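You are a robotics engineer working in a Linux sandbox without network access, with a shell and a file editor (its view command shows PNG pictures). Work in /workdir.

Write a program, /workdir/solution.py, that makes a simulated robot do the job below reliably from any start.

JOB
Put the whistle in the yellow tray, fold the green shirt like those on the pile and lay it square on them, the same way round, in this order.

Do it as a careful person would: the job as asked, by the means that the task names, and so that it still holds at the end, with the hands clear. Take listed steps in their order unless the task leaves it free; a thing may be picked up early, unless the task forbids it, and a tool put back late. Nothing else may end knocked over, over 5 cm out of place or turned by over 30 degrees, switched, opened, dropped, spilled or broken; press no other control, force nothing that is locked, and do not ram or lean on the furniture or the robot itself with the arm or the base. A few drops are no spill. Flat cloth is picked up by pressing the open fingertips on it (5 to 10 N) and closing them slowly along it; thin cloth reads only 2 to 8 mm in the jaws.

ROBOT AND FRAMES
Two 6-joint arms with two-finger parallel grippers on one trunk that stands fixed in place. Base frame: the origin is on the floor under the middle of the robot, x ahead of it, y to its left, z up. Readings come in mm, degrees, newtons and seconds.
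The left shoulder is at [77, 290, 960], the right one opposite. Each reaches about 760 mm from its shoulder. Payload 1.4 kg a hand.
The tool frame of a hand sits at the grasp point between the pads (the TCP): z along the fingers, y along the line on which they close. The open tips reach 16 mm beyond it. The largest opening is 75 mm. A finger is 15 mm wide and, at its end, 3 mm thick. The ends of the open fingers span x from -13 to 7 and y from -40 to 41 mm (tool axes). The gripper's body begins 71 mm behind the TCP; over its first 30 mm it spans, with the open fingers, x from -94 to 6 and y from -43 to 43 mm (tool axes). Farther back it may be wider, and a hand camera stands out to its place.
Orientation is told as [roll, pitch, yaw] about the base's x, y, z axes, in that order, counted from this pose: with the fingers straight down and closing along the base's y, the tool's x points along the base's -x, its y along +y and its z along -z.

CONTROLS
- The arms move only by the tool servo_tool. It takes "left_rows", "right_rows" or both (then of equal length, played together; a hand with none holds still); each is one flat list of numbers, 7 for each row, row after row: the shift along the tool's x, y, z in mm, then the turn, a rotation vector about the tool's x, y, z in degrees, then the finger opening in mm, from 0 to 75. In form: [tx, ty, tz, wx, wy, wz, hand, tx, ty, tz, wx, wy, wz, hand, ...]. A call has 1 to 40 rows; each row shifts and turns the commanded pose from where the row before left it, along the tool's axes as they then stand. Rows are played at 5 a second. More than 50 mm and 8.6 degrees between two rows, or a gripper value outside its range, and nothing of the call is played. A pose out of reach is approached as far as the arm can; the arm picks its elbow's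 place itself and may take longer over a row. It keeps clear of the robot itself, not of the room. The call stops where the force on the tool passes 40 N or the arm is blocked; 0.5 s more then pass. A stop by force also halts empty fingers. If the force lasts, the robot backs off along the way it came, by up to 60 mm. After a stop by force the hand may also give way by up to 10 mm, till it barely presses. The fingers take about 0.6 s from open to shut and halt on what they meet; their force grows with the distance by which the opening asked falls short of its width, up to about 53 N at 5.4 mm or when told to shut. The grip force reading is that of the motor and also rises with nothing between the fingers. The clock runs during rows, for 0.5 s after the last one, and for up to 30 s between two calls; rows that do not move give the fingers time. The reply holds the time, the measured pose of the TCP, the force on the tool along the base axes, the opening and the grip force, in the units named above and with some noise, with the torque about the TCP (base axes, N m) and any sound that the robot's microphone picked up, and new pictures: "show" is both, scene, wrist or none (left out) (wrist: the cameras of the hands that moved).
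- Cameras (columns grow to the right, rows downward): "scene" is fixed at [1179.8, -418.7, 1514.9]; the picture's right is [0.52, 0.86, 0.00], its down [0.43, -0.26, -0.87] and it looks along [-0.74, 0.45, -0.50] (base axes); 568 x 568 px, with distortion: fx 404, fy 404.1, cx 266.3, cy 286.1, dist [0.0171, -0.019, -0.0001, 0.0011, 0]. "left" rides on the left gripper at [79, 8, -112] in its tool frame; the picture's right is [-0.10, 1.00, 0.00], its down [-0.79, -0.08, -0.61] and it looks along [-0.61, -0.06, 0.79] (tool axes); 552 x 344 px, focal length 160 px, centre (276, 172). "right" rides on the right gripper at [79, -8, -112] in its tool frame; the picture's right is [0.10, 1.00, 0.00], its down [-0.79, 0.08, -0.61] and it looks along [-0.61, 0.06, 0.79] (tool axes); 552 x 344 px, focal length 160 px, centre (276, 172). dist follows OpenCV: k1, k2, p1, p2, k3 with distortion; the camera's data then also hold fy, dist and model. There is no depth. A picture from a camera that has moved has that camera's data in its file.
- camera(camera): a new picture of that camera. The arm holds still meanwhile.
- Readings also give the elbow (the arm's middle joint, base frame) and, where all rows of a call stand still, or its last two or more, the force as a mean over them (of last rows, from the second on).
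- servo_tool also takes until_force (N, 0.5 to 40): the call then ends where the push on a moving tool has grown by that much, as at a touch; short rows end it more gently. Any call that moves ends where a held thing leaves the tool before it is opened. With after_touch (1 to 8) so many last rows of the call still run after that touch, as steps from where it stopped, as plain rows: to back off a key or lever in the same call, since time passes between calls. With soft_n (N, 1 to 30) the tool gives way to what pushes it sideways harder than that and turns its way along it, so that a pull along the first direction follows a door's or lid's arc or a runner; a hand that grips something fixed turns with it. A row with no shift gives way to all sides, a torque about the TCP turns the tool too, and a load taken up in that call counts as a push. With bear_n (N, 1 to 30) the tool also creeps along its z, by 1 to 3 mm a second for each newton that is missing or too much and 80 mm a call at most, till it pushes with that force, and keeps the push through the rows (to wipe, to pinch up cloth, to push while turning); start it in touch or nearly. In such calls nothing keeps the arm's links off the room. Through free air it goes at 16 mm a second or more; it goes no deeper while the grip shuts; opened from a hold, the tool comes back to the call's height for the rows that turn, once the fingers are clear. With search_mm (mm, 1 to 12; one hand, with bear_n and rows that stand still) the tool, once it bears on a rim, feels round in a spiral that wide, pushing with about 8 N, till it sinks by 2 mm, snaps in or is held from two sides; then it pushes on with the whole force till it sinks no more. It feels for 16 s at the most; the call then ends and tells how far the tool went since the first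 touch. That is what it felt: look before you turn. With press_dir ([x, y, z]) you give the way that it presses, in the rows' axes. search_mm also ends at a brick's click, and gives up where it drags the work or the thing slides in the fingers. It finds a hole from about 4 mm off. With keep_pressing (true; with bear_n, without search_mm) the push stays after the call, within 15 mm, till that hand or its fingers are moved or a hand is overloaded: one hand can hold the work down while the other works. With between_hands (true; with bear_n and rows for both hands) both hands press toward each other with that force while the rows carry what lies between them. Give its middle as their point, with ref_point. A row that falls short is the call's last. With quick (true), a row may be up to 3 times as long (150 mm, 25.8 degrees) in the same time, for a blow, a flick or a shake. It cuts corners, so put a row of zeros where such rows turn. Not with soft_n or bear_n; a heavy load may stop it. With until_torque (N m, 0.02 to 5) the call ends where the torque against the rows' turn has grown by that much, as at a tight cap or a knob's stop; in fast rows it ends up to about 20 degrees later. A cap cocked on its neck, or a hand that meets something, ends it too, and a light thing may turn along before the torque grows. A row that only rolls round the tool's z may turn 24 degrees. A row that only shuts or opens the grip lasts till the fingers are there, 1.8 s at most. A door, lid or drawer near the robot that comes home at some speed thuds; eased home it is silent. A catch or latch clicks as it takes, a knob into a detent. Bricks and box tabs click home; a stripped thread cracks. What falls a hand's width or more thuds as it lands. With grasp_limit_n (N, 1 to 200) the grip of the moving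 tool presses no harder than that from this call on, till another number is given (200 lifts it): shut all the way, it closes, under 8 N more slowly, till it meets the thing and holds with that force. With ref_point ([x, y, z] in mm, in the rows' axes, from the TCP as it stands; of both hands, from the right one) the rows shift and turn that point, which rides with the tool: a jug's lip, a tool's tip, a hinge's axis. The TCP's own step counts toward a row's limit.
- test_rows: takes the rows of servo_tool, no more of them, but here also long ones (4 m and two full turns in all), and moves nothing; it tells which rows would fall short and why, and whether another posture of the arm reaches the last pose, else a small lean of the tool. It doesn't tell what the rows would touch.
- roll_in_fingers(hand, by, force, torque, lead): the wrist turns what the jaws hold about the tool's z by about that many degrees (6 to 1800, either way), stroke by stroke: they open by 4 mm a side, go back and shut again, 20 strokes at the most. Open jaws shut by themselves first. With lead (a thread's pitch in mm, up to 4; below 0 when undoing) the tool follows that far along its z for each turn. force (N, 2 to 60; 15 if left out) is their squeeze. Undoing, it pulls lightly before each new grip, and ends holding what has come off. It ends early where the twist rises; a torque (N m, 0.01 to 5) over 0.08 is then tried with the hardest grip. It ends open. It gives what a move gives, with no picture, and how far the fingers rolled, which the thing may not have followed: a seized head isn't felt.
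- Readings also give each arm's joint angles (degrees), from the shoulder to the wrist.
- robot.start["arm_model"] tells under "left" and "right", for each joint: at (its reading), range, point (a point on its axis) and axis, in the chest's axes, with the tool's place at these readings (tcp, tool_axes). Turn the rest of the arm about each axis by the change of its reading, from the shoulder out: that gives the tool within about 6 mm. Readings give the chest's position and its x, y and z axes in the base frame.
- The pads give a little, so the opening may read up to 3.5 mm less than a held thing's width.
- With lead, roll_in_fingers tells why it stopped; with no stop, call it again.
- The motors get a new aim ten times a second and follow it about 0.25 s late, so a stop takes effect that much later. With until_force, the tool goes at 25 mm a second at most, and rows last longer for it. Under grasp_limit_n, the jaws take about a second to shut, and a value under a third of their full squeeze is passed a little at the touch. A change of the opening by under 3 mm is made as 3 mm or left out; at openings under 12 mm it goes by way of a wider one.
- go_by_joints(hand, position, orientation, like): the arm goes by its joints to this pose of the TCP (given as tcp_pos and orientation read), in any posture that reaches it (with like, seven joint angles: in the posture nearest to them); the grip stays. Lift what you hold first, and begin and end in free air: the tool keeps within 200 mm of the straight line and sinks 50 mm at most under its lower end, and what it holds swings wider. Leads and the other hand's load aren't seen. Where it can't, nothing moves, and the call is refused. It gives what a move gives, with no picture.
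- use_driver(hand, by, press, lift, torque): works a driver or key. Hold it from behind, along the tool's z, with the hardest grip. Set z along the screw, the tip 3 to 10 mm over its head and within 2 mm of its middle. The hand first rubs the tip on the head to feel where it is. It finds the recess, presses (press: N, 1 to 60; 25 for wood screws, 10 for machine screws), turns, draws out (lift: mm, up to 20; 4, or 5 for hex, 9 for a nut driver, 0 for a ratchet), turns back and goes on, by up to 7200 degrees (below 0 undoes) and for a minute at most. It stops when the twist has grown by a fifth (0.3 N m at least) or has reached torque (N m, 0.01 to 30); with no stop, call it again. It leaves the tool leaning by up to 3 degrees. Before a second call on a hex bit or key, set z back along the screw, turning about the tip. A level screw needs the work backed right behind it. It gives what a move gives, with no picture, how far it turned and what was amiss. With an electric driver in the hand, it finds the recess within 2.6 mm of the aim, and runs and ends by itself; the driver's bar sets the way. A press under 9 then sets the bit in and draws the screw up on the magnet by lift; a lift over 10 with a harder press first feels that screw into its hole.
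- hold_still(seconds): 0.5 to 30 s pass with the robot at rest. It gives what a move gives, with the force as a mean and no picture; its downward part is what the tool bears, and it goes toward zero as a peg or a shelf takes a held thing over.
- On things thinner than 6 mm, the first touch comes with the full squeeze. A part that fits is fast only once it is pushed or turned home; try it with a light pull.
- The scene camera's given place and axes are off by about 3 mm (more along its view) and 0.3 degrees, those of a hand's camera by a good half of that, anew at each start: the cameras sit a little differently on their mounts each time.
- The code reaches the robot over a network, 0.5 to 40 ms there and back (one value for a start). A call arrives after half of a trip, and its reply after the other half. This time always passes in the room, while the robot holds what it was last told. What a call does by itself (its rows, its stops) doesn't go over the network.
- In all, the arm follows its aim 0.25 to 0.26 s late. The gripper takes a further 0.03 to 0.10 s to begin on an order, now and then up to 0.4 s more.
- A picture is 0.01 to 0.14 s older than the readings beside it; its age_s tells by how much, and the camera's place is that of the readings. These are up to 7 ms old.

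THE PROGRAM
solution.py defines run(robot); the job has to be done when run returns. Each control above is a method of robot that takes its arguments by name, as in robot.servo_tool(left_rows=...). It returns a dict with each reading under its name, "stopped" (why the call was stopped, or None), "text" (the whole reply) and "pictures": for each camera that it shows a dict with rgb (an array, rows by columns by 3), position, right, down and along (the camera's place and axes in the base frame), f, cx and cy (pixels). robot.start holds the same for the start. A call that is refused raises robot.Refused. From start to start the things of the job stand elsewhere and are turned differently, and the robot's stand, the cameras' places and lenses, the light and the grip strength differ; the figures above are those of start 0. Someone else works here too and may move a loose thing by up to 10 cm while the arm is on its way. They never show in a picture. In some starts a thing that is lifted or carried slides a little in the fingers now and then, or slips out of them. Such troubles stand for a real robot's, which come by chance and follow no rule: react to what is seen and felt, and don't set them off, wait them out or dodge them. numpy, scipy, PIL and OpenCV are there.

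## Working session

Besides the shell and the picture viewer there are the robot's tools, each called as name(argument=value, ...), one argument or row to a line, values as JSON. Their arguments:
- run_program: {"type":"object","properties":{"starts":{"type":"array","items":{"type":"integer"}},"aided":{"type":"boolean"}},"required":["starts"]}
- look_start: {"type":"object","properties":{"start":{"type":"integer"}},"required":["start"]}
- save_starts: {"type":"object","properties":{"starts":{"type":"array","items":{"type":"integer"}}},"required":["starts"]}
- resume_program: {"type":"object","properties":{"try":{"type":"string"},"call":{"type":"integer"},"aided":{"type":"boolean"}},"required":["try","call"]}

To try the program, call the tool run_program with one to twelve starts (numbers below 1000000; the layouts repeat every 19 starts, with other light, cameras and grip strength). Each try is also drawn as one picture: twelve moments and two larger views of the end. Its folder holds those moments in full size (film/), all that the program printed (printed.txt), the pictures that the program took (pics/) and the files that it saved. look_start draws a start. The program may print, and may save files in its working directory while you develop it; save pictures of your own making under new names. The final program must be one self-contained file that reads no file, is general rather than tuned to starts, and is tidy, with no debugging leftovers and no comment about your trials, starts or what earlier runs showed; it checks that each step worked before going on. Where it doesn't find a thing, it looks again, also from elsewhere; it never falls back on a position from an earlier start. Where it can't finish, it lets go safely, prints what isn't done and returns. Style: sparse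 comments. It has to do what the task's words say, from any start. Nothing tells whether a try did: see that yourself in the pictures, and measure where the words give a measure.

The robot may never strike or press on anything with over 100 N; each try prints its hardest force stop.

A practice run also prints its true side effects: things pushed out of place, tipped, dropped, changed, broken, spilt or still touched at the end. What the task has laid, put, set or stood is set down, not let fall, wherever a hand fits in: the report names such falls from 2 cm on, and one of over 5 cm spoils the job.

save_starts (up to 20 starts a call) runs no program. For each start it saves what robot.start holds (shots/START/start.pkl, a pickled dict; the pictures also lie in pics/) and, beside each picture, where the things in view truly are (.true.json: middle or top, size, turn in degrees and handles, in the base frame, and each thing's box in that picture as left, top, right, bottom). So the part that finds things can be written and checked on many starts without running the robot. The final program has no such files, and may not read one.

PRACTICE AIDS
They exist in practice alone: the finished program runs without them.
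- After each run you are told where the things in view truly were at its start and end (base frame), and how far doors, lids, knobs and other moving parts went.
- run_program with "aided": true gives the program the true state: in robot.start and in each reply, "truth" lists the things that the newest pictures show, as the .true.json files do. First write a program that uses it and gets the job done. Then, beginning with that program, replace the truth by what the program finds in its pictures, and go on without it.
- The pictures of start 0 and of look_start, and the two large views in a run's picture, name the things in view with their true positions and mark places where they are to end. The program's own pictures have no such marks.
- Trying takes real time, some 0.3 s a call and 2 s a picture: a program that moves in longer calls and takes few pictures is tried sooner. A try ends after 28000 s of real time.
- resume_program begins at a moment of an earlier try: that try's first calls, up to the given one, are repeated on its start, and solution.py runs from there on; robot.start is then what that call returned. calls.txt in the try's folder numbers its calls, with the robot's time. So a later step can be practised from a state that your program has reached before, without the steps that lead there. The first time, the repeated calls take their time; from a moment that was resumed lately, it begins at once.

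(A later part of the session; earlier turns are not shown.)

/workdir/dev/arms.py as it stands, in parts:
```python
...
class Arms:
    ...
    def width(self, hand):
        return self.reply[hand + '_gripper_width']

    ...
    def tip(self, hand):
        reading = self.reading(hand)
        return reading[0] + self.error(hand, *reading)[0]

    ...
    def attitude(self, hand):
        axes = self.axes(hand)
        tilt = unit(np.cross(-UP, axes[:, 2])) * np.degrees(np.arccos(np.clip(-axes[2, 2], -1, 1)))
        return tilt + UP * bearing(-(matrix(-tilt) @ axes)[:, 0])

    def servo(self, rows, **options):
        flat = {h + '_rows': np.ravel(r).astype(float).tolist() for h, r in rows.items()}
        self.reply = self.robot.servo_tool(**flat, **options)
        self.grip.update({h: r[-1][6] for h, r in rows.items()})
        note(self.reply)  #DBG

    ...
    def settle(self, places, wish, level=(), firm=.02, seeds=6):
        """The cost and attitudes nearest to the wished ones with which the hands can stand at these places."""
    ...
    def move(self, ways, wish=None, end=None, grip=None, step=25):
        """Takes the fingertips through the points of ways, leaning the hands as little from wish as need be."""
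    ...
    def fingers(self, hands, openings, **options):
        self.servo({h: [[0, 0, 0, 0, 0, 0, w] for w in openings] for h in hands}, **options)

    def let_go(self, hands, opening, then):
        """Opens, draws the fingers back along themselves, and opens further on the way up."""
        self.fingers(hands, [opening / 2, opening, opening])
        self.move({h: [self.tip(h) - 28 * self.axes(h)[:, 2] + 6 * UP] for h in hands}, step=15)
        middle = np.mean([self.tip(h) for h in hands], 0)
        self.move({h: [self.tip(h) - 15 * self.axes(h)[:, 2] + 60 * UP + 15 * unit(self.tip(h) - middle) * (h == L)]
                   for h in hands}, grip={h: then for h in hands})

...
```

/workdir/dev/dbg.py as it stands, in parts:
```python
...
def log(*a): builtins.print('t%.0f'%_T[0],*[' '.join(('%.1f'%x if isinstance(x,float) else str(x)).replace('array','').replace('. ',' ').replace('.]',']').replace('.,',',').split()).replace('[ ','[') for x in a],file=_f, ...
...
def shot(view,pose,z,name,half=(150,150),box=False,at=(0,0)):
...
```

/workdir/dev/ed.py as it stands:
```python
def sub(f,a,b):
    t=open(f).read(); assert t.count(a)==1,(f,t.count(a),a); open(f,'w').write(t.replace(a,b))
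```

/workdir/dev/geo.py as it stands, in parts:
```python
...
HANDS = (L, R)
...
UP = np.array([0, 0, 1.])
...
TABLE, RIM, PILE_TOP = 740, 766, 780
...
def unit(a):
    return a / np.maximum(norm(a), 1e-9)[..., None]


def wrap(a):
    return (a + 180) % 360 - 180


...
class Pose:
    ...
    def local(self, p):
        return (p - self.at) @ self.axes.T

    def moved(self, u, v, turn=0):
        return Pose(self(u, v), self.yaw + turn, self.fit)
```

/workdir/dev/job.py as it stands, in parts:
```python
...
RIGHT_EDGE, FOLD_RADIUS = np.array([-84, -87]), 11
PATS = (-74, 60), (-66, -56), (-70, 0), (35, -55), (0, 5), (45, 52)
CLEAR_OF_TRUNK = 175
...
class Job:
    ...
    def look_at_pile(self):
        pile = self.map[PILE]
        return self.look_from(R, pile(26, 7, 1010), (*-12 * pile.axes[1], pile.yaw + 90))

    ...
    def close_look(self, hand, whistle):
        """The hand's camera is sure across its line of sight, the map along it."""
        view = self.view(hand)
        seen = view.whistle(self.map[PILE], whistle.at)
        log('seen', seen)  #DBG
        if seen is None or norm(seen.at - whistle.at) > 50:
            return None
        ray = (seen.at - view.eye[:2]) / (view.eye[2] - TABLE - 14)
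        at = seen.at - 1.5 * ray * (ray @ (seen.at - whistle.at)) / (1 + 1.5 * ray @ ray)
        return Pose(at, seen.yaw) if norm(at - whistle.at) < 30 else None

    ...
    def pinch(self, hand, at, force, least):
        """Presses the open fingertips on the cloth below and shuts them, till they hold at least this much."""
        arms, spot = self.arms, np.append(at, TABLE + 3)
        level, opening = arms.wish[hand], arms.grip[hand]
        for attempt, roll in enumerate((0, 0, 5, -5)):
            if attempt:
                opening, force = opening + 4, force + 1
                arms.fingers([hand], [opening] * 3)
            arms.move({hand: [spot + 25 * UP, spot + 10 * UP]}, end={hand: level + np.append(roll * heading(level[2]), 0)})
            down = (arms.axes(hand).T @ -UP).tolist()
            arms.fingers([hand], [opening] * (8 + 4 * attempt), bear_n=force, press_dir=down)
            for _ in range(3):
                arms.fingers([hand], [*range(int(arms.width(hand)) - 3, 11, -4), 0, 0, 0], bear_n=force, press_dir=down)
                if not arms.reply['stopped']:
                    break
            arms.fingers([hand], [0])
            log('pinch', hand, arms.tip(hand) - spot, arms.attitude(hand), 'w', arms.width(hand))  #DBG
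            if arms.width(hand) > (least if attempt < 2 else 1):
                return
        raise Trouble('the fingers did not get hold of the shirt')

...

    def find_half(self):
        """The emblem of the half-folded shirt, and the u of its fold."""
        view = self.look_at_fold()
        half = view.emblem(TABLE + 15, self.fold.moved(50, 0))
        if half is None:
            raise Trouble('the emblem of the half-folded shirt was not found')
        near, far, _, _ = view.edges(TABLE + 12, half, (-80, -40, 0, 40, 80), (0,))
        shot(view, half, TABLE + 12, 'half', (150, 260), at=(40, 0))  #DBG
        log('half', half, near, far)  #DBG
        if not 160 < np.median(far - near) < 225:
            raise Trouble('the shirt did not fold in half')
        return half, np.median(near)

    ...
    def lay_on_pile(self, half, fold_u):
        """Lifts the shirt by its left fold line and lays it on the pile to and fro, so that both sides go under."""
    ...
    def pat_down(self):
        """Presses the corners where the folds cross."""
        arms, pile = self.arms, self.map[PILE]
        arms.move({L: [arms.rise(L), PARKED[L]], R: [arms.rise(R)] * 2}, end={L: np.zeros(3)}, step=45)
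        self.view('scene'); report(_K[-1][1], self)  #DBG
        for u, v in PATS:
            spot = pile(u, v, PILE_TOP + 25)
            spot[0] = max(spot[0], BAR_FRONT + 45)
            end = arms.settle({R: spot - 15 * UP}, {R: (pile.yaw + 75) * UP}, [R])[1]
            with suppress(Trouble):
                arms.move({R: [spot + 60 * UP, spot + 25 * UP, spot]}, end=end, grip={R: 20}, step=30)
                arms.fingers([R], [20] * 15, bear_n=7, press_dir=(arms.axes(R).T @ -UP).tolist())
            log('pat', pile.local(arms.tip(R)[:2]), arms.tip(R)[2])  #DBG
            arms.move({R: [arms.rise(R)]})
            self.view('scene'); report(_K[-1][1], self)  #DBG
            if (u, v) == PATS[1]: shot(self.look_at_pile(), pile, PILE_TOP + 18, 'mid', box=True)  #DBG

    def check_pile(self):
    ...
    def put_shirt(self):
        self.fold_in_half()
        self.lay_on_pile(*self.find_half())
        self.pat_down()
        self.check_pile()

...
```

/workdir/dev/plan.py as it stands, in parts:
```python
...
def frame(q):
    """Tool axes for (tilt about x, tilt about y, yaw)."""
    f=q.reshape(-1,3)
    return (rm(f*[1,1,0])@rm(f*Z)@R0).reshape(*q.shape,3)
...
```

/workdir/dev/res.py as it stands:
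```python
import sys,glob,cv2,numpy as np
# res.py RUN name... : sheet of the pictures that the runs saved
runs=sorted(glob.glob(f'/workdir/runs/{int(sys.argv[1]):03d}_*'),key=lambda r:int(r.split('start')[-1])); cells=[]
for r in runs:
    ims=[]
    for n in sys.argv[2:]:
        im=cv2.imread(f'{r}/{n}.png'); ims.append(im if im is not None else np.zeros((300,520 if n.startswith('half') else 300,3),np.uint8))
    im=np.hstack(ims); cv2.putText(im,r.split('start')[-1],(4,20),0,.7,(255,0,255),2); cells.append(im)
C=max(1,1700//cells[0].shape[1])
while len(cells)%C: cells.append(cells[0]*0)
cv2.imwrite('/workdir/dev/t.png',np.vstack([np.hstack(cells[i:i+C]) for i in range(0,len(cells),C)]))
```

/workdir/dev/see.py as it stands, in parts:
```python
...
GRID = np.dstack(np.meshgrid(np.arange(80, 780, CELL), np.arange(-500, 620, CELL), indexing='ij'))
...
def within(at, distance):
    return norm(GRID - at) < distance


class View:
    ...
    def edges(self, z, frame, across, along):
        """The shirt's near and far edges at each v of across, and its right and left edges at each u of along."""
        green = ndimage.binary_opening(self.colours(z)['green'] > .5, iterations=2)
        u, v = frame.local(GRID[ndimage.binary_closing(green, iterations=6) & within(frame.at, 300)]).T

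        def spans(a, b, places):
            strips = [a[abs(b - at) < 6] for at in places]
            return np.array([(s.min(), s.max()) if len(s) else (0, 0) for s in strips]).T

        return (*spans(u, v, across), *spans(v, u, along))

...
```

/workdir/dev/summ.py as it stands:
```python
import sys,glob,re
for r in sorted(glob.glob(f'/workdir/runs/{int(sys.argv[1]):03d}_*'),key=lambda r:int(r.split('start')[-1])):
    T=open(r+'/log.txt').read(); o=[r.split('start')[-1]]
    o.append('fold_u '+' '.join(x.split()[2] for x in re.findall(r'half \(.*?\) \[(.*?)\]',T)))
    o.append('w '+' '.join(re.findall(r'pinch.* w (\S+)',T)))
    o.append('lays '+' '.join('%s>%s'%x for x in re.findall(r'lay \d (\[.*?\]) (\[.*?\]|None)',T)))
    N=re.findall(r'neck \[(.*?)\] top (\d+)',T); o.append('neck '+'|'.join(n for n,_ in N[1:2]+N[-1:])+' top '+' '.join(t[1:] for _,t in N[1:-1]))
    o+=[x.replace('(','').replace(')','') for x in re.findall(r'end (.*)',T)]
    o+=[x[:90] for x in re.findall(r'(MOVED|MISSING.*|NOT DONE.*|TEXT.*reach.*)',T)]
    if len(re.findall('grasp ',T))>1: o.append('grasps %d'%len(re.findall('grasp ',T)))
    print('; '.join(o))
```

View /workdir/dev/t.png

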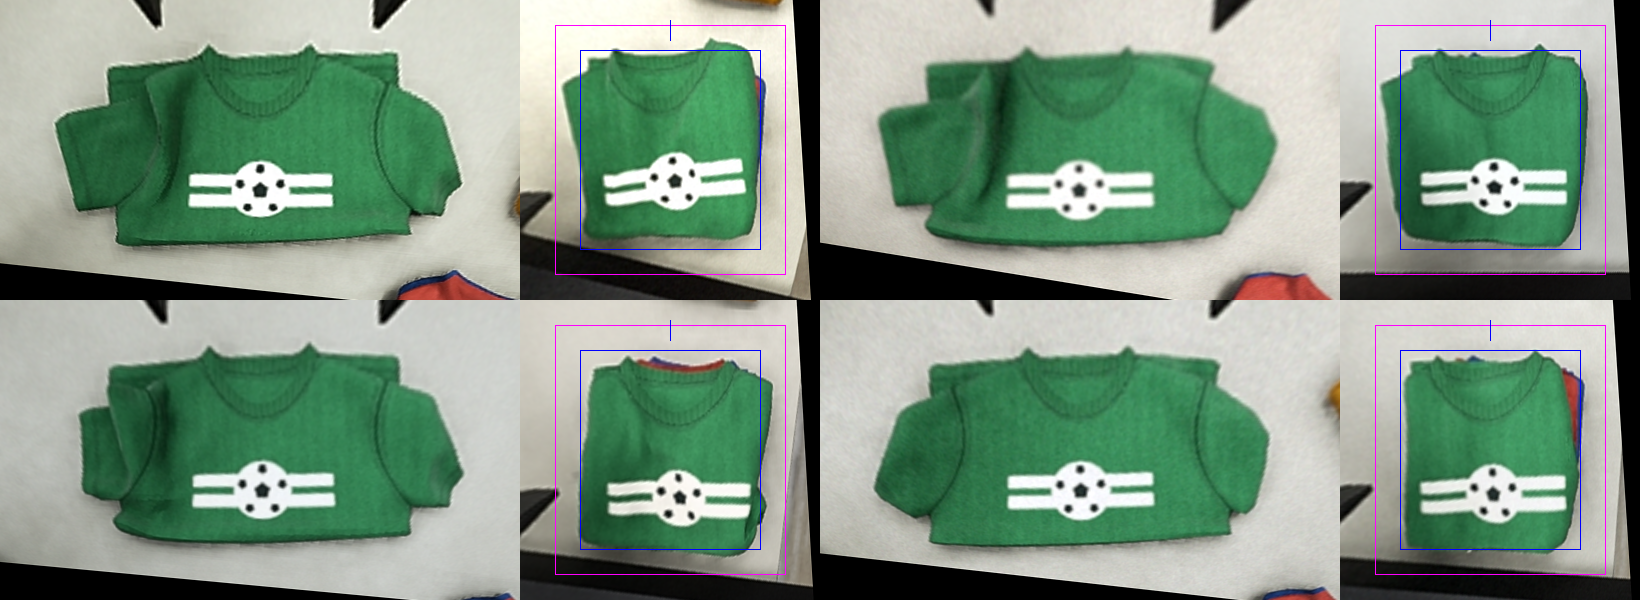

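```bash
cd /workdir/dev; cp job.py job019b.py; cp see.py see019.py; python - <<'E'
from ed import sub
sub('see.py','''        u, v = frame.local(GRID[ndimage.binary_closing(green, iterations=6) & within(frame.at, 300)]).T
''','''        labels, _ = ndimage.label(ndimage.binary_closing(green, iterations=6) & within(frame.at, 300))
        u, v = frame.local(GRID[np.isin(labels, labels[within(frame.at, 110) & (labels > 0)])]).T
''')
sub('arms.py','''    def let_go(self''','''    def press(self, hand, force, openings, slide=np.zeros(3), **options):
        """Bears straight down through one row for each opening, sliding that far in each."""
        axes = self.axes(hand)
        self.servo({hand: [[*slide @ axes, 0, 0, 0, w] for w in openings]},
                   bear_n=force, press_dir=(-UP @ axes).tolist(), **options)

    def let_go(self''')
sub('job.py','''            down = (arms.axes(hand).T @ -UP).tolist()
            arms.fingers([hand], [opening] * (8 + 4 * attempt), bear_n=force, press_dir=down)
''','''            arms.press(hand, force, [opening] * (8 + 4 * attempt))
''')
sub('job.py','''arms.fingers([hand], [*range(int(arms.width(hand)) - 3, 11, -4), 0, 0, 0], bear_n=force, press_dir=down)''','''arms.press(hand, force, [*range(int(arms.width(hand)) - 3, 11, -4), 0, 0, 0])''')
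sub('job.py','''arms.fingers([R], [20] * 15, bear_n=7, press_dir=(arms.axes(R).T @ -UP).tolist())''','''arms.press(R, 7, [20] * 15)''')
sub('job.py','''(-66, -56), (-70, 0), (35''','''(-66, -56), (35''')
sub('job.py','''            if (u, v) == PATS[1]: shot(self.look_at_pile(), pile, PILE_TOP + 18, 'mid', box=True)  #DBG
''','')
sub('job.py','''            return None
        ray = ''','''            return None
        if abs(wrap(seen.yaw - whistle.yaw)) > 90:
            whistle = whistle.moved(12, 0)
        ray = ''')
sub('job.py','''    def find_half(self):''','''    def smooth_shoulder(self, half):
        """One hand holds the chest down while the other strokes the left shoulder outward."""
        arms = self.arms
        spots = {R: half(65, -30, TABLE + 16), L: half(42, 162, TABLE + 12)}
        end = arms.settle(spots, {h: half.yaw * UP for h in HANDS}, HANDS)[1]
        arms.move({h: [p + 120 * UP, p + 40 * UP, p] for h, p in spots.items()}, end=end, grip={L: 14, R: 24}, step=35)
        arms.press(R, 12, [24] * 10, keep_pressing=True)
        arms.press(L, 2, [14] * 8)
        log('stroke', *[np.r_[half.local(arms.tip(h)[:2]), arms.tip(h)[2], arms.attitude(h)] for h in HANDS])  #DBG
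        arms.press(L, 2, [14] * 10, 5 * unit(spots[L] - spots[R]))
        log('stroked', *[np.r_[half.local(arms.tip(h)[:2]), arms.tip(h)[2]] for h in HANDS])  #DBG
        for h in HANDS:
            arms.move({h: [arms.tip(h) + 50 * UP]})

    def find_half(self):''')
sub('job.py','''        shot(view, half, TABLE + 12, 'half', (150, 260), at=(40, 0))  #DBG''','''        shot(view, half, TABLE + 12, 'half' if _H else 'half0', (150, 260), at=(40, 0)); _H.append(0)  #DBG''')
sub('job.py','''        self.lay_on_pile(*self.find_half())''','''        self.smooth_shoulder(self.find_half()[0])
        self.lay_on_pile(*self.find_half())''')
sub('dbg.py','_N=[]','_N=[]; _H=[]')
E
sh mk.sh; cat fake.py; ERR=1 timeout 550 python fake.py 0 2 4 6 8 2>&1 | tail; grep -E "stroke|PLAN" /tmp/fake/log.txt
```

```text
import sys,json,pickle,numpy as np,os,cv2
from scipy.spatial.transform import Rotation as Rot
os.makedirs('/tmp/fake',exist_ok=True); src=open('/workdir/solution.py').read(); os.chdir('/tmp/fake')
ns={}; exec(src,ns); R0=np.diag([-1.,1,-1])
ori=lambda *a:Rot.from_euler('xyz',a,degrees=True).as_matrix()@R0
eul=lambda M:Rot.from_matrix(M@R0).as_euler('xyz',degrees=True)
class Fake:
    class Refused(Exception): pass
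    def __init__(s,n):
        s.start=pickle.load(open(f'/workdir/shots/{n}/start.pkl','rb')); s.start['truth']=json.load(open(f'/workdir/shots/{n}/pics/000_scene.true.json'))['things']; s.st=dict(s.start,text='',stopped=None)
        s.V=ns['View'](s.start['pictures']['scene'])
    def camera(s,camera):
        p=dict(s.start['pictures'][camera])
        if camera!='scene':
            g=1 if camera=='left' else -1; M=ori(*s.st[camera+'_orientation']); p['position']=s.st[camera+'_tcp_pos']+M@[79,8*g,-112]
            p['right'],p['down'],p['along']=[M@a for a in ([-.1*g,.995,0],[-.79,-.08*g,-.61],[-.61,-.06*g,.79])]
            x,y=np.meshgrid((np.arange(552)-276)/160,(np.arange(344)-172)/160); d=x[...,None]*p['right']+y[...,None]*p['down']+p['along']
            hit=lambda z:cv2.remap(s.V.picture['rgb'],s.V.pixels(p['position']+d*((z-p['position'][2])/np.minimum(d[...,2:],-1e-3))),None,cv2.INTER_LINEAR)
            p['rgb']=hit(746)
        return dict(s.st,pictures={camera:p})
    def servo_tool(s,**k):
        s.st=dict(s.st); n=0
        for h in('left','right'):
            if h+'_rows' not in k: continue
            r=np.reshape(k[h+'_rows'],(-1,7)); n=len(r); assert n<=40
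            p=np.array(s.st[h+'_tcp_pos']); M=ori(*s.st[h+'_orientation'])
            for x in r:
                assert np.linalg.norm(x[:3])<=50 and np.linalg.norm(x[3:6])<=8.6
                p=p+M@x[:3]; M=M@ns['matrix'](x[3:6])
            s.st[h+'_tcp_pos']=list(p); s.st[h+'_orientation']=list(eul(M)); s.st[h+'_gripper_width']=max(22 if k.get('grasp_limit_n',200)<100 or 20<s.st[h+'_gripper_width']<23 else 6,r[-1,6])
        s.st['time']+=.5+.2*n
        return s.st
J=ns['Job']; J.put_whistle=lambda j:(j.move_whistle(j.find_whistle(.5),4),j.whistle_in_tray())
ofh=J.find_half
def fh(j):
    try: ofh(j)
    except ns['Trouble'] as e: ns['log']('fh',e)
    return j.fold.moved(43,0),-55
J.find_half=fh; ns['PAT']=False
oa=ns['adjust']
def adj(v,m):
    e,p,a=oa(v,m); rg=np.random.default_rng(1); e=rg.normal(0,1,24)*ns['SPREAD']; e[18:]=0
    for i,h in enumerate(('left','right')):
        P=ns['BASE'][h]+[300,0,-30]; e[9*i+6:9*i+9]-=(ns['sensitivity'](h,P,R0,P)@e)[:3]
    return e*float(os.environ.get('ERR',0)),m,a
ns['adjust']=adj
for n in sys.argv[1:]:
    ns['log']('=== start',n); ns['run'](Fake(n))
Not done: fold the green shirt and lay it square on the pile (its edges are not within 25 mm of the pile's)
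Not done: fold the green shirt and lay it square on the pile (its edges are not within 25 mm of the pile's)
Not done: fold the green shirt and lay it square on the pile (its edges are not within 25 mm of the pile's)
Not done: fold the green shirt and lay it square on the pile (its edges are not within 25 mm of the pile's)
Not done: fold the green shirt and lay it square on the pile (its edges are not within 25 mm of the pile's)
t81 stroke [42 162 752 1 -1 31] [65 -30 756 11 -20 29]
t83 stroked [35 214 751] [65 -30 756]
t80 stroke [42 162 752 1 -1 31] [65 -30 756 18 -29 31]
t83 stroked [35 214 751] [65 -30 756]
t78 stroke [42 162 752 -0 0 30] [65 -30 756 8 -14 29]
t80 stroked [35 213 752] [65 -30 756]
t97 PLAN gap 17 {} {'left': ([375, 222, 788]), 'right': ([273, 155, 756])}
t82 stroke [42 162 752 -0 0 30] [65 -30 756 8 -14 29]
t85 stroked [35 213 752] [65 -30 756]
t102 PLAN gap 17 {} {'left': ([375, 222, 788]), 'right': ([273, 155, 756])}
t78 stroke [42 162 752 0 -0 30] [65 -30 756 12 -21 29]
t80 stroked [35 214 751] [65 -30 756]
```

run_program(
  starts=[105,117,115,103,112,114,124,131,134,136,143,155],
  aided=true,
)

```text
start 105: the program ran to its end; ended at 232 s after 110 calls; force stops 0; side effects: none; picture: runs/020_start105/film.png
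truly, at the start (base frame, mm): whistle middle [628.0, 13.0, 749.0], turned -18.0 degrees; tray top [516.0, -105.0, 744.0], turned -86.0 degrees; green soccer shirt middle [439.0, 294.0, 742.0], its own corners (two of the hem, then the upper outer ends) [[208.0, 401.0, 742.0], [267.0, 106.0, 742.0], [583.0, 88.0, 743.0], [493.0, 539.0, 743.0]], the middle of its top edge [615.0, 329.0, 742.0], 100% lying open; folded red soccer shirt middle [284.0, -88.0, 770.0], turned -77.0 degrees; folded blue soccer shirt middle [291.0, -90.0, 750.0], turned -80.0 degrees; yellow tray middle [516.0, -105.0, 753.0], turned -86.0 degrees
truly, at the end (base frame, mm): whistle middle [514.0, -103.0, 753.0], turned 1.0 degrees; tray top [516.0, -105.0, 744.0], turned -86.0 degrees; green soccer shirt middle [286.0, -93.0, 793.0], its own corners (two of the hem, then the upper outer ends) [[375.0, -36.0, 782.0], [352.0, -86.0, 782.0], [317.0, -90.0, 782.0], [294.0, -114.0, 795.0]], the middle of its top edge [376.0, -66.0, 788.0], 29% lying open; folded red soccer shirt middle [284.0, -88.0, 770.0], turned -77.0 degrees; folded blue soccer shirt middle [291.0, -90.0, 750.0], turned -80.0 degrees; bar drawing middle [310.0, 830.0, 876.0], its own corners [[188.0, 957.0, 876.0], [217.0, 680.0, 877.0], [432.0, 703.0, 876.0], [403.0, 980.0, 876.0]], 100% lying open; bar unit top drawer middle [332.0, 830.0, 793.0], slid to 0.0 (shut 0.0, open 420.0); yellow tray middle [516.0, -105.0, 753.0], turned -86.0 degrees
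truly, parts that move: bar unit top drawer slides from 0 (shut) to 420 (open) mm: 0 at the start, 0 to 0 on the way, 0 at the end

start 117: the program ran to its end; ended at 252 s after 114 calls; force stops 0; side effects: none; picture: runs/020_start117/film.png
truly, at the start (base frame, mm): whistle middle [494.0, -65.0, 749.0], turned 34.0 degrees; tray top [623.0, -126.0, 744.0], turned -118.0 degrees; green soccer shirt middle [423.0, 250.0, 742.0], its own corners (two of the hem, then the upper outer ends) [[187.0, 345.0, 742.0], [262.0, 53.0, 742.0], [578.0, 52.0, 743.0], [463.0, 498.0, 743.0]], the middle of its top edge [597.0, 295.0, 742.0], 100% lying open; folded red soccer shirt middle [292.0, -154.0, 770.0], turned -91.0 degrees; folded blue soccer shirt middle [298.0, -161.0, 750.0], turned -93.0 degrees; yellow tray middle [623.0, -126.0, 753.0], turned -118.0 degrees
truly, at the end (base frame, mm): whistle middle [621.0, -134.0, 753.0], turned 19.0 degrees; tray top [623.0, -126.0, 744.0], turned -118.0 degrees; green soccer shirt middle [281.0, -161.0, 793.0], its own corners (two of the hem, then the upper outer ends) [[368.0, -132.0, 782.0], [364.0, -167.0, 782.0], [338.0, -157.0, 782.0], [286.0, -193.0, 800.0]], the middle of its top edge [374.0, -159.0, 793.0], 26% lying open; folded red soccer shirt middle [292.0, -154.0, 770.0], turned -91.0 degrees; folded blue soccer shirt middle [298.0, -161.0, 750.0], turned -93.0 degrees; bar drawing middle [310.0, 780.0, 876.0], its own corners [[188.0, 907.0, 876.0], [217.0, 630.0, 877.0], [432.0, 653.0, 876.0], [403.0, 930.0, 876.0]], 100% lying open; bar unit top drawer middle [332.0, 780.0, 793.0], slid to 0.0 (shut 0.0, open 420.0)
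truly, parts that move: bar unit top drawer slides from 0 (shut) to 420 (open) mm: 0 at the start, 0 to 0 on the way, 0 at the end; bar unit second drawer slides from 0 (shut) to 420 (open) mm: 0 at the start, 0 to 0 on the way, 0 at the end

start 115: the program ran to its end; ended at 248 s after 114 calls; force stops 0; side effects: none; picture: runs/020_start115/film.png
truly, at the start (base frame, mm): whistle middle [591.0, -101.0, 749.0], turned -58.0 degrees; tray top [515.0, -239.0, 744.0], turned -91.0 degrees; green soccer shirt middle [387.0, 200.0, 742.0], its own corners (two of the hem, then the upper outer ends) [[186.0, 356.0, 742.0], [178.0, 55.0, 742.0], [482.0, -33.0, 743.0], [494.0, 427.0, 743.0]], the middle of its top edge [567.0, 195.0, 742.0], 100% lying open; folded red soccer shirt middle [284.0, -223.0, 770.0], turned -83.0 degrees; folded blue soccer shirt middle [291.0, -226.0, 750.0], turned -86.0 degrees; yellow tray middle [515.0, -239.0, 753.0], turned -91.0 degrees
truly, at the end (base frame, mm): whistle middle [506.0, -237.0, 753.0], turned -79.0 degrees; tray top [515.0, -239.0, 744.0], turned -91.0 degrees; green soccer shirt middle [271.0, -231.0, 792.0], its own corners (two of the hem, then the upper outer ends) [[367.0, -174.0, 782.0], [331.0, -221.0, 782.0], [315.0, -227.0, 782.0], [281.0, -261.0, 800.0]], the middle of its top edge [366.0, -221.0, 788.0], 27% lying open; folded red soccer shirt middle [284.0, -223.0, 770.0], turned -83.0 degrees; folded blue soccer shirt middle [291.0, -226.0, 750.0], turned -86.0 degrees; bar drawing middle [310.0, 730.0, 876.0], its own corners [[188.0, 857.0, 876.0], [217.0, 580.0, 877.0], [432.0, 603.0, 876.0], [403.0, 880.0, 876.0]], 100% lying open; bar unit top drawer middle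 [332.0, 730.0, 793.0], slid to 0.0 (shut 0.0, open 420.0); yellow tray middle [515.0, -239.0, 753.0], turned -91.0 degrees; work gloves middle [576.0, 728.0, 889.0], turned -82.0 degrees
truly, parts that move: bar unit top drawer slides from 0 (shut) to 420 (open) mm: 0 at the start, 0 to 0 on the way, 0 at the end; bar unit second drawer slides from 0 (shut) to 420 (open) mm: 0 at the start, 0 to 0 on the way, 0 at the end

start 103: the program ran to its end; ended at 260 s after 119 calls; force stops 0; side effects: none; picture: runs/020_start103/film.png
truly, at the start (base frame, mm): whistle middle [560.0, -67.0, 749.0], turned -17.0 degrees; tray top [558.0, -276.0, 744.0], turned -90.0 degrees; green soccer shirt middle [420.0, 185.0, 742.0], its own corners (two of the hem, then the upper outer ends) [[176.0, 255.0, 742.0], [281.0, -28.0, 742.0], [595.0, 4.0, 743.0], [435.0, 436.0, 743.0]], the middle of its top edge [589.0, 247.0, 742.0], 100% lying open; folded red soccer shirt middle [272.0, -139.0, 770.0], turned -96.0 degrees; folded blue soccer shirt middle [277.0, -146.0, 750.0], turned -98.0 degrees; yellow tray middle [558.0, -276.0, 753.0], turned -90.0 degrees
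truly, at the end (base frame, mm): tray top [558.0, -276.0, 744.0], turned -90.0 degrees; green soccer shirt middle [267.0, -147.0, 791.0], its own corners (two of the hem, then the upper outer ends) [[369.0, -118.0, 782.0], [348.0, -162.0, 782.0], [292.0, -122.0, 781.0], [291.0, -183.0, 790.0]], the middle of its top edge [361.0, -158.0, 795.0], 29% lying open; bar drawing middle [310.0, 730.0, 876.0], its own corners [[188.0, 857.0, 876.0], [217.0, 580.0, 877.0], [432.0, 603.0, 876.0], [403.0, 880.0, 876.0]], 100% lying open; bar unit top drawer middle [332.0, 730.0, 793.0], slid to 0.0 (shut 0.0, open 420.0); folded red soccer shirt middle [272.0, -139.0, 770.0], turned -96.0 degrees; folded blue soccer shirt middle [277.0, -146.0, 750.0], turned -98.0 degrees; yellow tray middle [558.0, -276.0, 753.0], turned -90.0 degrees; work gloves middle [576.0, 728.0, 889.0], turned -82.0 degrees
truly, parts that move: bar unit top drawer slides from 0 (shut) to 420 (open) mm: 0 at the start, 0 to 0 on the way, 0 at the end; bar unit second drawer slides from 0 (shut) to 420 (open) mm: 0 at the start, 0 to 0 on the way, 0 at the end; orbital sander switch slides from 0 (shut) to 13 (open) mm: 0 at the start, 0 to 0 on the way, 0 at the end

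start 112: the program ran to its end; ended at 263 s after 113 calls; force stops 0; side effects: none; picture: runs/020_start112/film.png
truly, at the start (base frame, mm): whistle middle [543.0, -62.0, 749.0], turned -63.0 degrees; tray top [563.0, -209.0, 744.0], turned -81.0 degrees; green soccer shirt middle [394.0, 225.0, 742.0], its own corners (two of the hem, then the upper outer ends) [[183.0, 368.0, 742.0], [195.0, 67.0, 742.0], [503.0, -1.0, 743.0], [486.0, 459.0, 743.0]], the middle of its top edge [574.0, 232.0, 742.0], 100% lying open; folded red soccer shirt middle [301.0, -177.0, 770.0], turned -91.0 degrees; folded blue soccer shirt middle [307.0, -183.0, 750.0], turned -93.0 degrees; yellow tray middle [563.0, -209.0, 753.0], turned -81.0 degrees
truly, at the end (base frame, mm): whistle middle [556.0, -209.0, 753.0], turned -51.0 degrees; tray top [563.0, -209.0, 744.0], turned -81.0 degrees; green soccer shirt middle [299.0, -180.0, 792.0], its own corners (two of the hem, then the upper outer ends) [[404.0, -130.0, 778.0], [388.0, -196.0, 782.0], [339.0, -166.0, 783.0], [286.0, -208.0, 797.0]], the middle of its top edge [384.0, -176.0, 792.0], 29% lying open; folded red soccer shirt middle [301.0, -177.0, 770.0], turned -91.0 degrees; folded blue soccer shirt middle [307.0, -183.0, 750.0], turned -93.0 degrees; bar drawing middle [310.0, 780.0, 876.0], its own corners [[188.0, 907.0, 876.0], [217.0, 630.0, 877.0], [432.0, 653.0, 876.0], [403.0, 930.0, 876.0]], 100% lying open; bar unit top drawer middle [332.0, 780.0, 793.0], slid to 0.0 (shut 0.0, open 420.0); yellow tray middle [563.0, -209.0, 753.0], turned -81.0 degrees
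truly, parts that move: bar unit top drawer slides from 0 (shut) to 420 (open) mm: 0 at the start, 0 to 0 on the way, 0 at the end; bar unit second drawer slides from 0 (shut) to 420 (open) mm: 0 at the start, 0 to 0 on the way, 0 at the end

start 114: the program ran to its end; ended at 275 s after 129 calls; force stops 0; side effects: none; picture: runs/020_start114/film.png
truly, at the start (base frame, mm): whistle middle [573.0, -120.0, 749.0], turned -167.0 degrees; tray top [574.0, -224.0, 744.0], turned -87.0 degrees; green soccer shirt middle [415.0, 237.0, 742.0], its own corners (two of the hem, then the upper outer ends) [[222.0, 402.0, 742.0], [199.0, 102.0, 742.0], [498.0, 0.0, 743.0], [533.0, 459.0, 743.0]], the middle of its top edge [594.0, 223.0, 742.0], 100% lying open; folded red soccer shirt middle [301.0, -147.0, 770.0], turned -85.0 degrees; folded blue soccer shirt middle [308.0, -152.0, 750.0], turned -87.0 degrees
truly, at the end (base frame, mm): tray top [574.0, -224.0, 744.0], turned -87.0 degrees; green soccer shirt middle [286.0, -154.0, 793.0], its own corners (two of the hem, then the upper outer ends) [[377.0, -105.0, 782.0], [368.0, -165.0, 782.0], [304.0, -113.0, 782.0], [300.0, -161.0, 785.0]], the middle of its top edge [380.0, -155.0, 787.0], 28% lying open; folded red soccer shirt middle [301.0, -148.0, 770.0], turned -85.0 degrees; folded blue soccer shirt middle [308.0, -152.0, 750.0], turned -87.0 degrees; bar drawing middle [310.0, 780.0, 876.0], its own corners [[188.0, 907.0, 876.0], [217.0, 630.0, 877.0], [432.0, 653.0, 876.0], [403.0, 930.0, 876.0]], 100% lying open; bar unit top drawer middle [332.0, 780.0, 793.0], slid to 0.0 (shut 0.0, open 420.0); yellow tray middle [574.0, -224.0, 753.0], turned -87.0 degrees
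truly, parts that move: bar unit top drawer slides from 0 (shut) to 420 (open) mm: 0 at the start, 0 to 0 on the way, 0 at the end; bar unit second drawer slides from 0 (shut) to 420 (open) mm: 0 at the start, 0 to 0 on the way, 0 at the end

start 124: the program ran to its end; ended at 256 s after 114 calls; force stops 0; side effects: none; picture: runs/020_start124/film.png
truly, at the start (base frame, mm): whistle middle [628.0, 13.0, 749.0], turned -18.0 degrees; tray top [516.0, -105.0, 744.0], turned -86.0 degrees; green soccer shirt middle [439.0, 294.0, 742.0], its own corners (two of the hem, then the upper outer ends) [[208.0, 401.0, 742.0], [267.0, 106.0, 742.0], [583.0, 88.0, 743.0], [493.0, 539.0, 743.0]], the middle of its top edge [615.0, 329.0, 742.0], 100% lying open; folded red soccer shirt middle [284.0, -88.0, 770.0], turned -77.0 degrees; folded blue soccer shirt middle [291.0, -90.0, 750.0], turned -80.0 degrees; yellow tray middle [516.0, -105.0, 753.0], turned -86.0 degrees
truly, at the end (base frame, mm): whistle middle [510.0, -102.0, 753.0], turned -60.0 degrees; tray top [512.0, -109.0, 744.0], turned -85.0 degrees; green soccer shirt middle [277.0, -88.0, 792.0], its own corners (two of the hem, then the upper outer ends) [[363.0, -52.0, 783.0], [354.0, -82.0, 782.0], [304.0, -62.0, 782.0], [299.0, -113.0, 791.0]], the middle of its top edge [365.0, -58.0, 789.0], 28% lying open; folded red soccer shirt middle [284.0, -88.0, 770.0], turned -77.0 degrees; folded blue soccer shirt middle [291.0, -90.0, 750.0], turned -80.0 degrees; bar drawing middle [310.0, 830.0, 876.0], its own corners [[188.0, 957.0, 876.0], [217.0, 680.0, 877.0], [432.0, 703.0, 876.0], [403.0, 980.0, 876.0]], 100% lying open; bar unit top drawer middle [332.0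, 830.0, 793.0], slid to 0.0 (shut 0.0, open 420.0); yellow tray middle [512.0, -109.0, 753.0], turned -85.0 degrees
truly, parts that move: bar unit top drawer slides from 0 (shut) to 420 (open) mm: 0 at the start, 0 to 0 on the way, 0 at the end

start 131: the program ran to its end; ended at 252 s after 109 calls; force stops 0; side effects: none; picture: runs/020_start131/film.png
truly, at the start (base frame, mm): whistle middle [543.0, -62.0, 749.0], turned -63.0 degrees; tray top [563.0, -209.0, 744.0], turned -81.0 degrees; green soccer shirt middle [394.0, 225.0, 742.0], its own corners (two of the hem, then the upper outer ends) [[183.0, 368.0, 742.0], [195.0, 67.0, 742.0], [503.0, -1.0, 743.0], [486.0, 459.0, 743.0]], the middle of its top edge [574.0, 232.0, 742.0], 100% lying open; folded red soccer shirt middle [301.0, -177.0, 770.0], turned -91.0 degrees; folded blue soccer shirt middle [307.0, -183.0, 750.0], turned -93.0 degrees; yellow tray middle [563.0, -209.0, 753.0], turned -81.0 degrees
truly, at the end (base frame, mm): whistle middle [552.0, -211.0, 753.0], turned -49.0 degrees; tray top [563.0, -209.0, 744.0], turned -81.0 degrees; green soccer shirt middle [293.0, -176.0, 793.0], its own corners (two of the hem, then the upper outer ends) [[389.0, -146.0, 782.0], [383.0, -198.0, 782.0], [331.0, -165.0, 782.0], [275.0, -200.0, 799.0]], the middle of its top edge [386.0, -173.0, 793.0], 28% lying open; folded red soccer shirt middle [301.0, -176.0, 770.0], turned -91.0 degrees; folded blue soccer shirt middle [307.0, -183.0, 750.0], turned -93.0 degrees; bar drawing middle [310.0, 780.0, 876.0], its own corners [[188.0, 907.0, 876.0], [217.0, 630.0, 877.0], [432.0, 653.0, 876.0], [403.0, 930.0, 876.0]], 100% lying open; bar unit top drawer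 middle [332.0, 780.0, 793.0], slid to 0.0 (shut 0.0, open 420.0); yellow tray middle [563.0, -209.0, 753.0], turned -81.0 degrees
truly, parts that move: bar unit top drawer slides from 0 (shut) to 420 (open) mm: 0 at the start, 0 to 0 on the way, 0 at the end; bar unit second drawer slides from 0 (shut) to 420 (open) mm: 0 at the start, 0 to 0 on the way, 0 at the end

start 134: the program ran to its end; ended at 297 s after 140 calls; force stops 0; side effects: none; picture: runs/020_start134/film.png
truly, at the start (base frame, mm): tray top [515.0, -239.0, 744.0], turned -91.0 degrees; green soccer shirt middle [387.0, 200.0, 742.0], its own corners (two of the hem, then the upper outer ends) [[186.0, 356.0, 742.0], [178.0, 55.0, 742.0], [482.0, -33.0, 743.0], [494.0, 427.0, 743.0]], the middle of its top edge [567.0, 195.0, 742.0], 100% lying open; folded red soccer shirt middle [284.0, -223.0, 770.0], turned -83.0 degrees; folded blue soccer shirt middle [291.0, -226.0, 750.0], turned -86.0 degrees; yellow tray middle [515.0, -239.0, 753.0], turned -91.0 degrees
truly, at the end (base frame, mm): tray top [515.0, -239.0, 744.0], turned -91.0 degrees; green soccer shirt middle [282.0, -228.0, 793.0], its own corners (two of the hem, then the upper outer ends) [[372.0, -168.0, 782.0], [372.0, -222.0, 782.0], [323.0, -204.0, 782.0], [277.0, -252.0, 794.0]], the middle of its top edge [372.0, -218.0, 792.0], 28% lying open; folded red soccer shirt middle [284.0, -223.0, 770.0], turned -83.0 degrees; folded blue soccer shirt middle [291.0, -226.0, 750.0], turned -86.0 degrees; bar drawing middle [310.0, 730.0, 876.0], its own corners [[188.0, 857.0, 876.0], [217.0, 580.0, 877.0], [432.0, 603.0, 876.0], [403.0, 880.0, 876.0]], 100% lying open; bar unit top drawer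 middle [332.0, 730.0, 793.0], slid to 0.0 (shut 0.0, open 420.0); yellow tray middle [515.0, -239.0, 753.0], turned -91.0 degrees; bar unit second drawer middle [329.0, 730.0, 653.0], slid to 0.0 (shut 0.0, open 420.0); work gloves middle [576.0, 728.0, 889.0], turned -82.0 degrees
truly, parts that move: bar unit top drawer slides from 0 (shut) to 420 (open) mm: 0 at the start, 0 to 0 on the way, 0 at the end; bar unit second drawer slides from 0 (shut) to 420 (open) mm: 0 at the start, 0 to 0 on the way, 0 at the end

start 136: the program ran to its end; ended at 242 s after 109 calls; force stops 0; side effects: none; picture: runs/020_start136/film.png
truly, at the start (base frame, mm): whistle middle [494.0, -65.0, 749.0], turned 34.0 degrees; tray top [623.0, -126.0, 744.0], turned -118.0 degrees; green soccer shirt middle [423.0, 250.0, 742.0], its own corners (two of the hem, then the upper outer ends) [[187.0, 345.0, 742.0], [262.0, 53.0, 742.0], [578.0, 52.0, 743.0], [463.0, 498.0, 743.0]], the middle of its top edge [597.0, 295.0, 742.0], 100% lying open; folded red soccer shirt middle [292.0, -154.0, 770.0], turned -91.0 degrees; folded blue soccer shirt middle [298.0, -161.0, 750.0], turned -93.0 degrees
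truly, at the end (base frame, mm): whistle middle [623.0, -135.0, 753.0], turned 17.0 degrees; tray top [623.0, -126.0, 744.0], turned -118.0 degrees; green soccer shirt middle [287.0, -159.0, 793.0], its own corners (two of the hem, then the upper outer ends) [[377.0, -142.0, 782.0], [387.0, -201.0, 782.0], [335.0, -158.0, 782.0], [283.0, -189.0, 797.0]], the middle of its top edge [378.0, -156.0, 796.0], 28% lying open; folded red soccer shirt middle [292.0, -154.0, 770.0], turned -91.0 degrees; folded blue soccer shirt middle [298.0, -161.0, 750.0], turned -93.0 degrees; bar drawing middle [310.0, 780.0, 876.0], its own corners [[188.0, 907.0, 876.0], [217.0, 630.0, 877.0], [432.0, 653.0, 876.0], [403.0, 930.0, 876.0]], 100% lying open; bar unit top drawer middle [332.0, 780.0, 793.0], slid to 0.0 (shut 0.0, open 420.0)
truly, parts that move: bar unit top drawer slides from 0 (shut) to 420 (open) mm: 0 at the start, 0 to 0 on the way, 0 at the end; bar unit second drawer slides from 0 (shut) to 420 (open) mm: 0 at the start, 0 to 0 on the way, 0 at the end

start 143: the program ran to its end; ended at 243 s after 111 calls; force stops 0; side effects: none; picture: runs/020_start143/film.png
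truly, at the start (base frame, mm): whistle middle [628.0, 13.0, 749.0], turned -18.0 degrees; tray top [516.0, -105.0, 744.0], turned -86.0 degrees; green soccer shirt middle [439.0, 294.0, 742.0], its own corners (two of the hem, then the upper outer ends) [[208.0, 401.0, 742.0], [267.0, 106.0, 742.0], [583.0, 88.0, 743.0], [493.0, 539.0, 743.0]], the middle of its top edge [615.0, 329.0, 742.0], 100% lying open; folded red soccer shirt middle [284.0, -88.0, 770.0], turned -77.0 degrees; folded blue soccer shirt middle [291.0, -90.0, 750.0], turned -80.0 degrees; yellow tray middle [516.0, -105.0, 753.0], turned -86.0 degrees
truly, at the end (base frame, mm): whistle middle [517.0, -104.0, 753.0], turned 8.0 degrees; tray top [516.0, -105.0, 744.0], turned -86.0 degrees; green soccer shirt middle [284.0, -88.0, 794.0], its own corners (two of the hem, then the upper outer ends) [[357.0, -35.0, 782.0], [364.0, -67.0, 782.0], [330.0, -71.0, 782.0], [302.0, -105.0, 796.0]], the middle of its top edge [372.0, -61.0, 790.0], 27% lying open; folded red soccer shirt middle [284.0, -88.0, 770.0], turned -77.0 degrees; folded blue soccer shirt middle [291.0, -90.0, 750.0], turned -80.0 degrees; bar drawing middle [310.0, 830.0, 876.0], its own corners [[188.0, 957.0, 876.0], [217.0, 680.0, 877.0], [432.0, 703.0, 876.0], [403.0, 980.0, 876.0]], 100% lying open; bar unit top drawer middle [332.0, 830.0, 793.0], slid to 0.0 (shut 0.0, open 420.0); yellow tray middle [516.0, -105.0, 753.0], turned -86.0 degrees
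truly, parts that move: bar unit top drawer slides from 0 (shut) to 420 (open) mm: 0 at the start, 0 to 0 on the way, 0 at the end

start 155: the program ran to its end; ended at 239 s after 109 calls; force stops 0; side effects: none; picture: runs/020_start155/film.png
truly, at the start (base frame, mm): whistle middle [494.0, -65.0, 749.0], turned 34.0 degrees; tray top [623.0, -126.0, 744.0], turned -118.0 degrees; green soccer shirt middle [423.0, 250.0, 742.0], its own corners (two of the hem, then the upper outer ends) [[187.0, 345.0, 742.0], [262.0, 53.0, 742.0], [578.0, 52.0, 743.0], [463.0, 498.0, 743.0]], the middle of its top edge [597.0, 295.0, 742.0], 100% lying open; folded red soccer shirt middle [292.0, -154.0, 770.0], turned -91.0 degrees; folded blue soccer shirt middle [298.0, -161.0, 750.0], turned -93.0 degrees
truly, at the end (base frame, mm): whistle middle [620.0, -135.0, 753.0], turned 21.0 degrees; tray top [623.0, -126.0, 744.0], turned -118.0 degrees; green soccer shirt middle [281.0, -155.0, 792.0], its own corners (two of the hem, then the upper outer ends) [[367.0, -134.0, 782.0], [370.0, -182.0, 782.0], [319.0, -135.0, 783.0], [291.0, -168.0, 788.0]], the middle of its top edge [374.0, -159.0, 788.0], 29% lying open; folded red soccer shirt middle [292.0, -154.0, 770.0], turned -91.0 degrees; folded blue soccer shirt middle [298.0, -161.0, 750.0], turned -93.0 degrees; bar drawing middle [310.0, 780.0, 876.0], its own corners [[188.0, 907.0, 876.0], [217.0, 630.0, 877.0], [432.0, 653.0, 876.0], [403.0, 930.0, 876.0]], 100% lying open; bar unit top drawer middle [332.0, 780.0, 793.0], slid to 0.0 (shut 0.0, open 420.0)
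truly, parts that move: bar unit top drawer slides from 0 (shut) to 420 (open) mm: 0 at the start, 0 to 0 on the way, 0 at the end; bar unit second drawer slides from 0 (shut) to 420 (open) mm: 0 at the start, 0 to 0 on the way, 0 at the end
```

```bash
cd /workdir/dev; python summ.py 20; python - <<'E'
import cv2,numpy as np,glob
cells=[]
for r in sorted(glob.glob('../runs/020_*')):
    a=cv2.imread(f'{r}/half0.png'); b=cv2.imread(f'{r}/half.png')
    im=cv2.resize(np.hstack([a[25:275],b[25:275]]),None,fx=.75,fy=.75); cv2.putText(im,r[-3:],(4,20),0,.7,(255,0,255),2); cells.append(im)
cv2.imwrite('t1.png',np.vstack([np.hstack(cells[i:i+2]) for i in range(0,12,2)]))
E
python res.py 20 end 2>/dev/null; grep -h "stroke" ../runs/020_*/log.txt | head -12
```

```text
103; fold_u -54 -57; w 4.3 4.1 7.3 7.0; lays [-14 -3]>[-11 -1] [-1 -0]>[0 0]; neck 89 -9|90 -10 top 33 26 25 25 20 20 20 21; [-94 -105] [105 79] [198 184] [-32, -8], -4.0; MISSING ['green shirt']; MISSING ['green shirt']; MISSING ['green shirt']; MISSING ['green shirt']; TEXT left hand out of reach, approached as far as the arm can: row 5 (row 5: the arm would; TEXT right hand out of reach, approached as far as the arm can: row 10 (row 10: the arm wo
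105; fold_u -54 -54; w 3.8 4.3 4.3 5.3; lays [-14 -3]>[9 7] [-26 -13]>[-1 0]; neck 95 8|95 1 top 23 22 21 21 15 15 15 15; [-90 -100] [106 84] [196 183] [-26, -3], 0.0; TEXT right hand out of reach, approached as far as the arm can: row 18 (row 18: the arm wo; TEXT right hand out of reach, approached as far as the arm can: row 8 (row 8: the arm woul
112; fold_u -49 -49; w 5.0 4.8 7.0 7.6; lays [-14 -3]>[21 10] [-40 -18]>[7 0] [-46 -19]>[1 -6]; neck 85 4|83 2 top 25 23 22 20 20 16 14 14 14; [-94 -99] [104 85] [198 184] [-40, -5], -2.0; TEXT right hand out of reach, approached as far as the arm can: row 14 (row 14: the arm wo
114; fold_u -52 -55; w 4.2 4.2 5.0 5.5; lays [-14 -3]>[0 0] [-14 -3]>[0 0]; neck 81 -9|78 -14 top 27 23 25 22 23 23 23 21; [-108 -97] [92 87] [199 184] [-42, -13], -4.0; MISSING ['green shirt', 'pile']; MISSING ['green shirt', 'pile']; MISSING ['green shirt', 'pile']; MISSING ['green shirt']; MISSING ['green shirt', 'pile']; MISSING ['green shirt']; TEXT left hand out of reach, approached as far as the arm can: row 6 (row 6: the arm would; TEXT right hand out of reach, approached as far as the arm can: row 9 (row 9: the arm woul
115; fold_u -52 -52; w 3.9 4.4 7.3 5.2; lays [-14 -3]>[21 21] [-41 -31]>[-19 0] [-26 -29]>[-8 8]; neck 81 3|82 -8 top 30 20 23 21 21 17 15 15 15; [-104 -106] [95 88] [199 193] [-43, -14], -4.999999999999998; TEXT right hand out of reach, approached as far as the arm can: row 10 (row 10: the arm wo
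117; fold_u -54 -56; w 3.8 3.8 7.5 5.0; lays [-14 -3]>[6 -14] [-17 11]>[30 -4] [-29 -1]>[-2 -2]; neck 86 1|82 -4 top 27 25 29 28 28 18 17 17 17; [-97 -99] [101 78] [198 178] [-34, -13], 2.000000000000001; TEXT right hand out of reach, approached as far as the arm can: row 8 (row 8: the arm woul
124; fold_u -55 -57; w 3.8 4.4 7.2 6.6; lays [-14 -3]>[-5 -14] [-6 14]>[8 1] [-13 12]>[2 -2]; neck 90 9|86 11 top 29 33 31 30 30 15 17 17 17; [-98 -94] [100 88] [198 182] [-36, -5], 3.0; TEXT right hand out of reach, approached as far as the arm can: row 8 (row 8: the arm woul
131; fold_u -54 -53; w 3.8 4.3 7.1 6.7; lays [-14 -3]>[13 0] [-29 -5]>[7 -2]; neck 84 10|85 4 top 38 33 33 32 19 19 20 20; [-94 -99] [100 89] [194 188] [-39, 1], 3.0; TEXT right hand out of reach, approached as far as the arm can: row 13 (row 13: the arm wo
134; fold_u -50 -51; w 3.9 3.9 6.8 7.8; lays [-14 -3]>[0 0] [-14 -3]>[0 0]; neck 87 -1|88 -6 top 26 28 27 26 17 15 15 15; [-93 -103] [105 81] [198 184] [-36, -17], 1.0000000000000009; MISSING ['green shirt', 'pile']; MISSING ['green shirt', 'pile']; MISSING ['green shirt', 'pile']; MISSING ['green shirt', 'pile']; MISSING ['green shirt', 'pile']; MISSING ['green shirt', 'pile']; MISSING ['green shirt']; MISSING ['green shirt']; MISSING ['green shirt', 'pile']; MISSING ['green shirt', 'pile']; MISSING ['green shirt']; MISSING ['green shirt']; TEXT right hand out of reach, approached as far as the arm can: row 11 (row 11: the arm wo
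136; fold_u -53 -53; w 4.0 3.6 6.4 6.4; lays [-14 -3]>[-7 -8] [-4 7]>[5 -4]; neck 82 4|86 -0 top 27 26 26 26 16 16 16 16; [-93 -105] [109 83] [202 188] [-35, -9], 2.0; TEXT right hand out of reach, approached as far as the arm can: row 7 (row 7: the arm woul
143; fold_u -52 -52; w 4.1 4.4 7.0 7.4; lays [-14 -3]>[-13 -5] [2 5]>[6 5]; neck 96 13|92 7 top 28 33 32 32 16 16 16 16; [-90 -86] [110 87] [200 173] [-24, -14], 6.999999999999998; TEXT right hand out of reach, approached as far as the arm can: row 17 (row 17: the arm wo; TEXT right hand out of reach, approached as far as the arm can: row 8 (row 8: the arm woul
155; fold_u -55 -55; w 2.9 2.9 5.8 7.0; lays [-14 -3]>[6 -5] [-21 1]>[4 -7]; neck 85 4|82 -4 top 23 23 21 21 18 18 19 17; [-98 -105] [102 92] [200 196] [-38, -8], -2.0; TEXT right hand out of reach, approached as far as the arm can: row 8 (row 8: the arm woul
t123 stroke [43 162 749 0 0 30] [65 -26 748 13 -21 30]
t125 stroked [41 197 746] [70 -24 748]
t109 stroke [45 162 750 0 -0 31] [81 -26 747 18 -30 30]
t112 stroked [38 206 746] [81 -26 747]
t110 stroke [42 163 749 0 -0 33] [63 -31 744 6 -9 31]
t113 stroked [39 204 745] [63 -31 744]
t146 stroke [44 164 749 0 0 29] [67 -30 748 8 -16 28]
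t148 stroked [42 195 745] [67 -29 748]
t110 stroke [42 162 748 0 0 30] [66 -30 745 7 -13 29]
t113 stroked [40 193 747] [66 -30 745]
t110 stroke [42 163 748 -0 0 31] [66 -27 744 9 -16 29]
t113 stroked [39 200 744] [66 -27 744]
```

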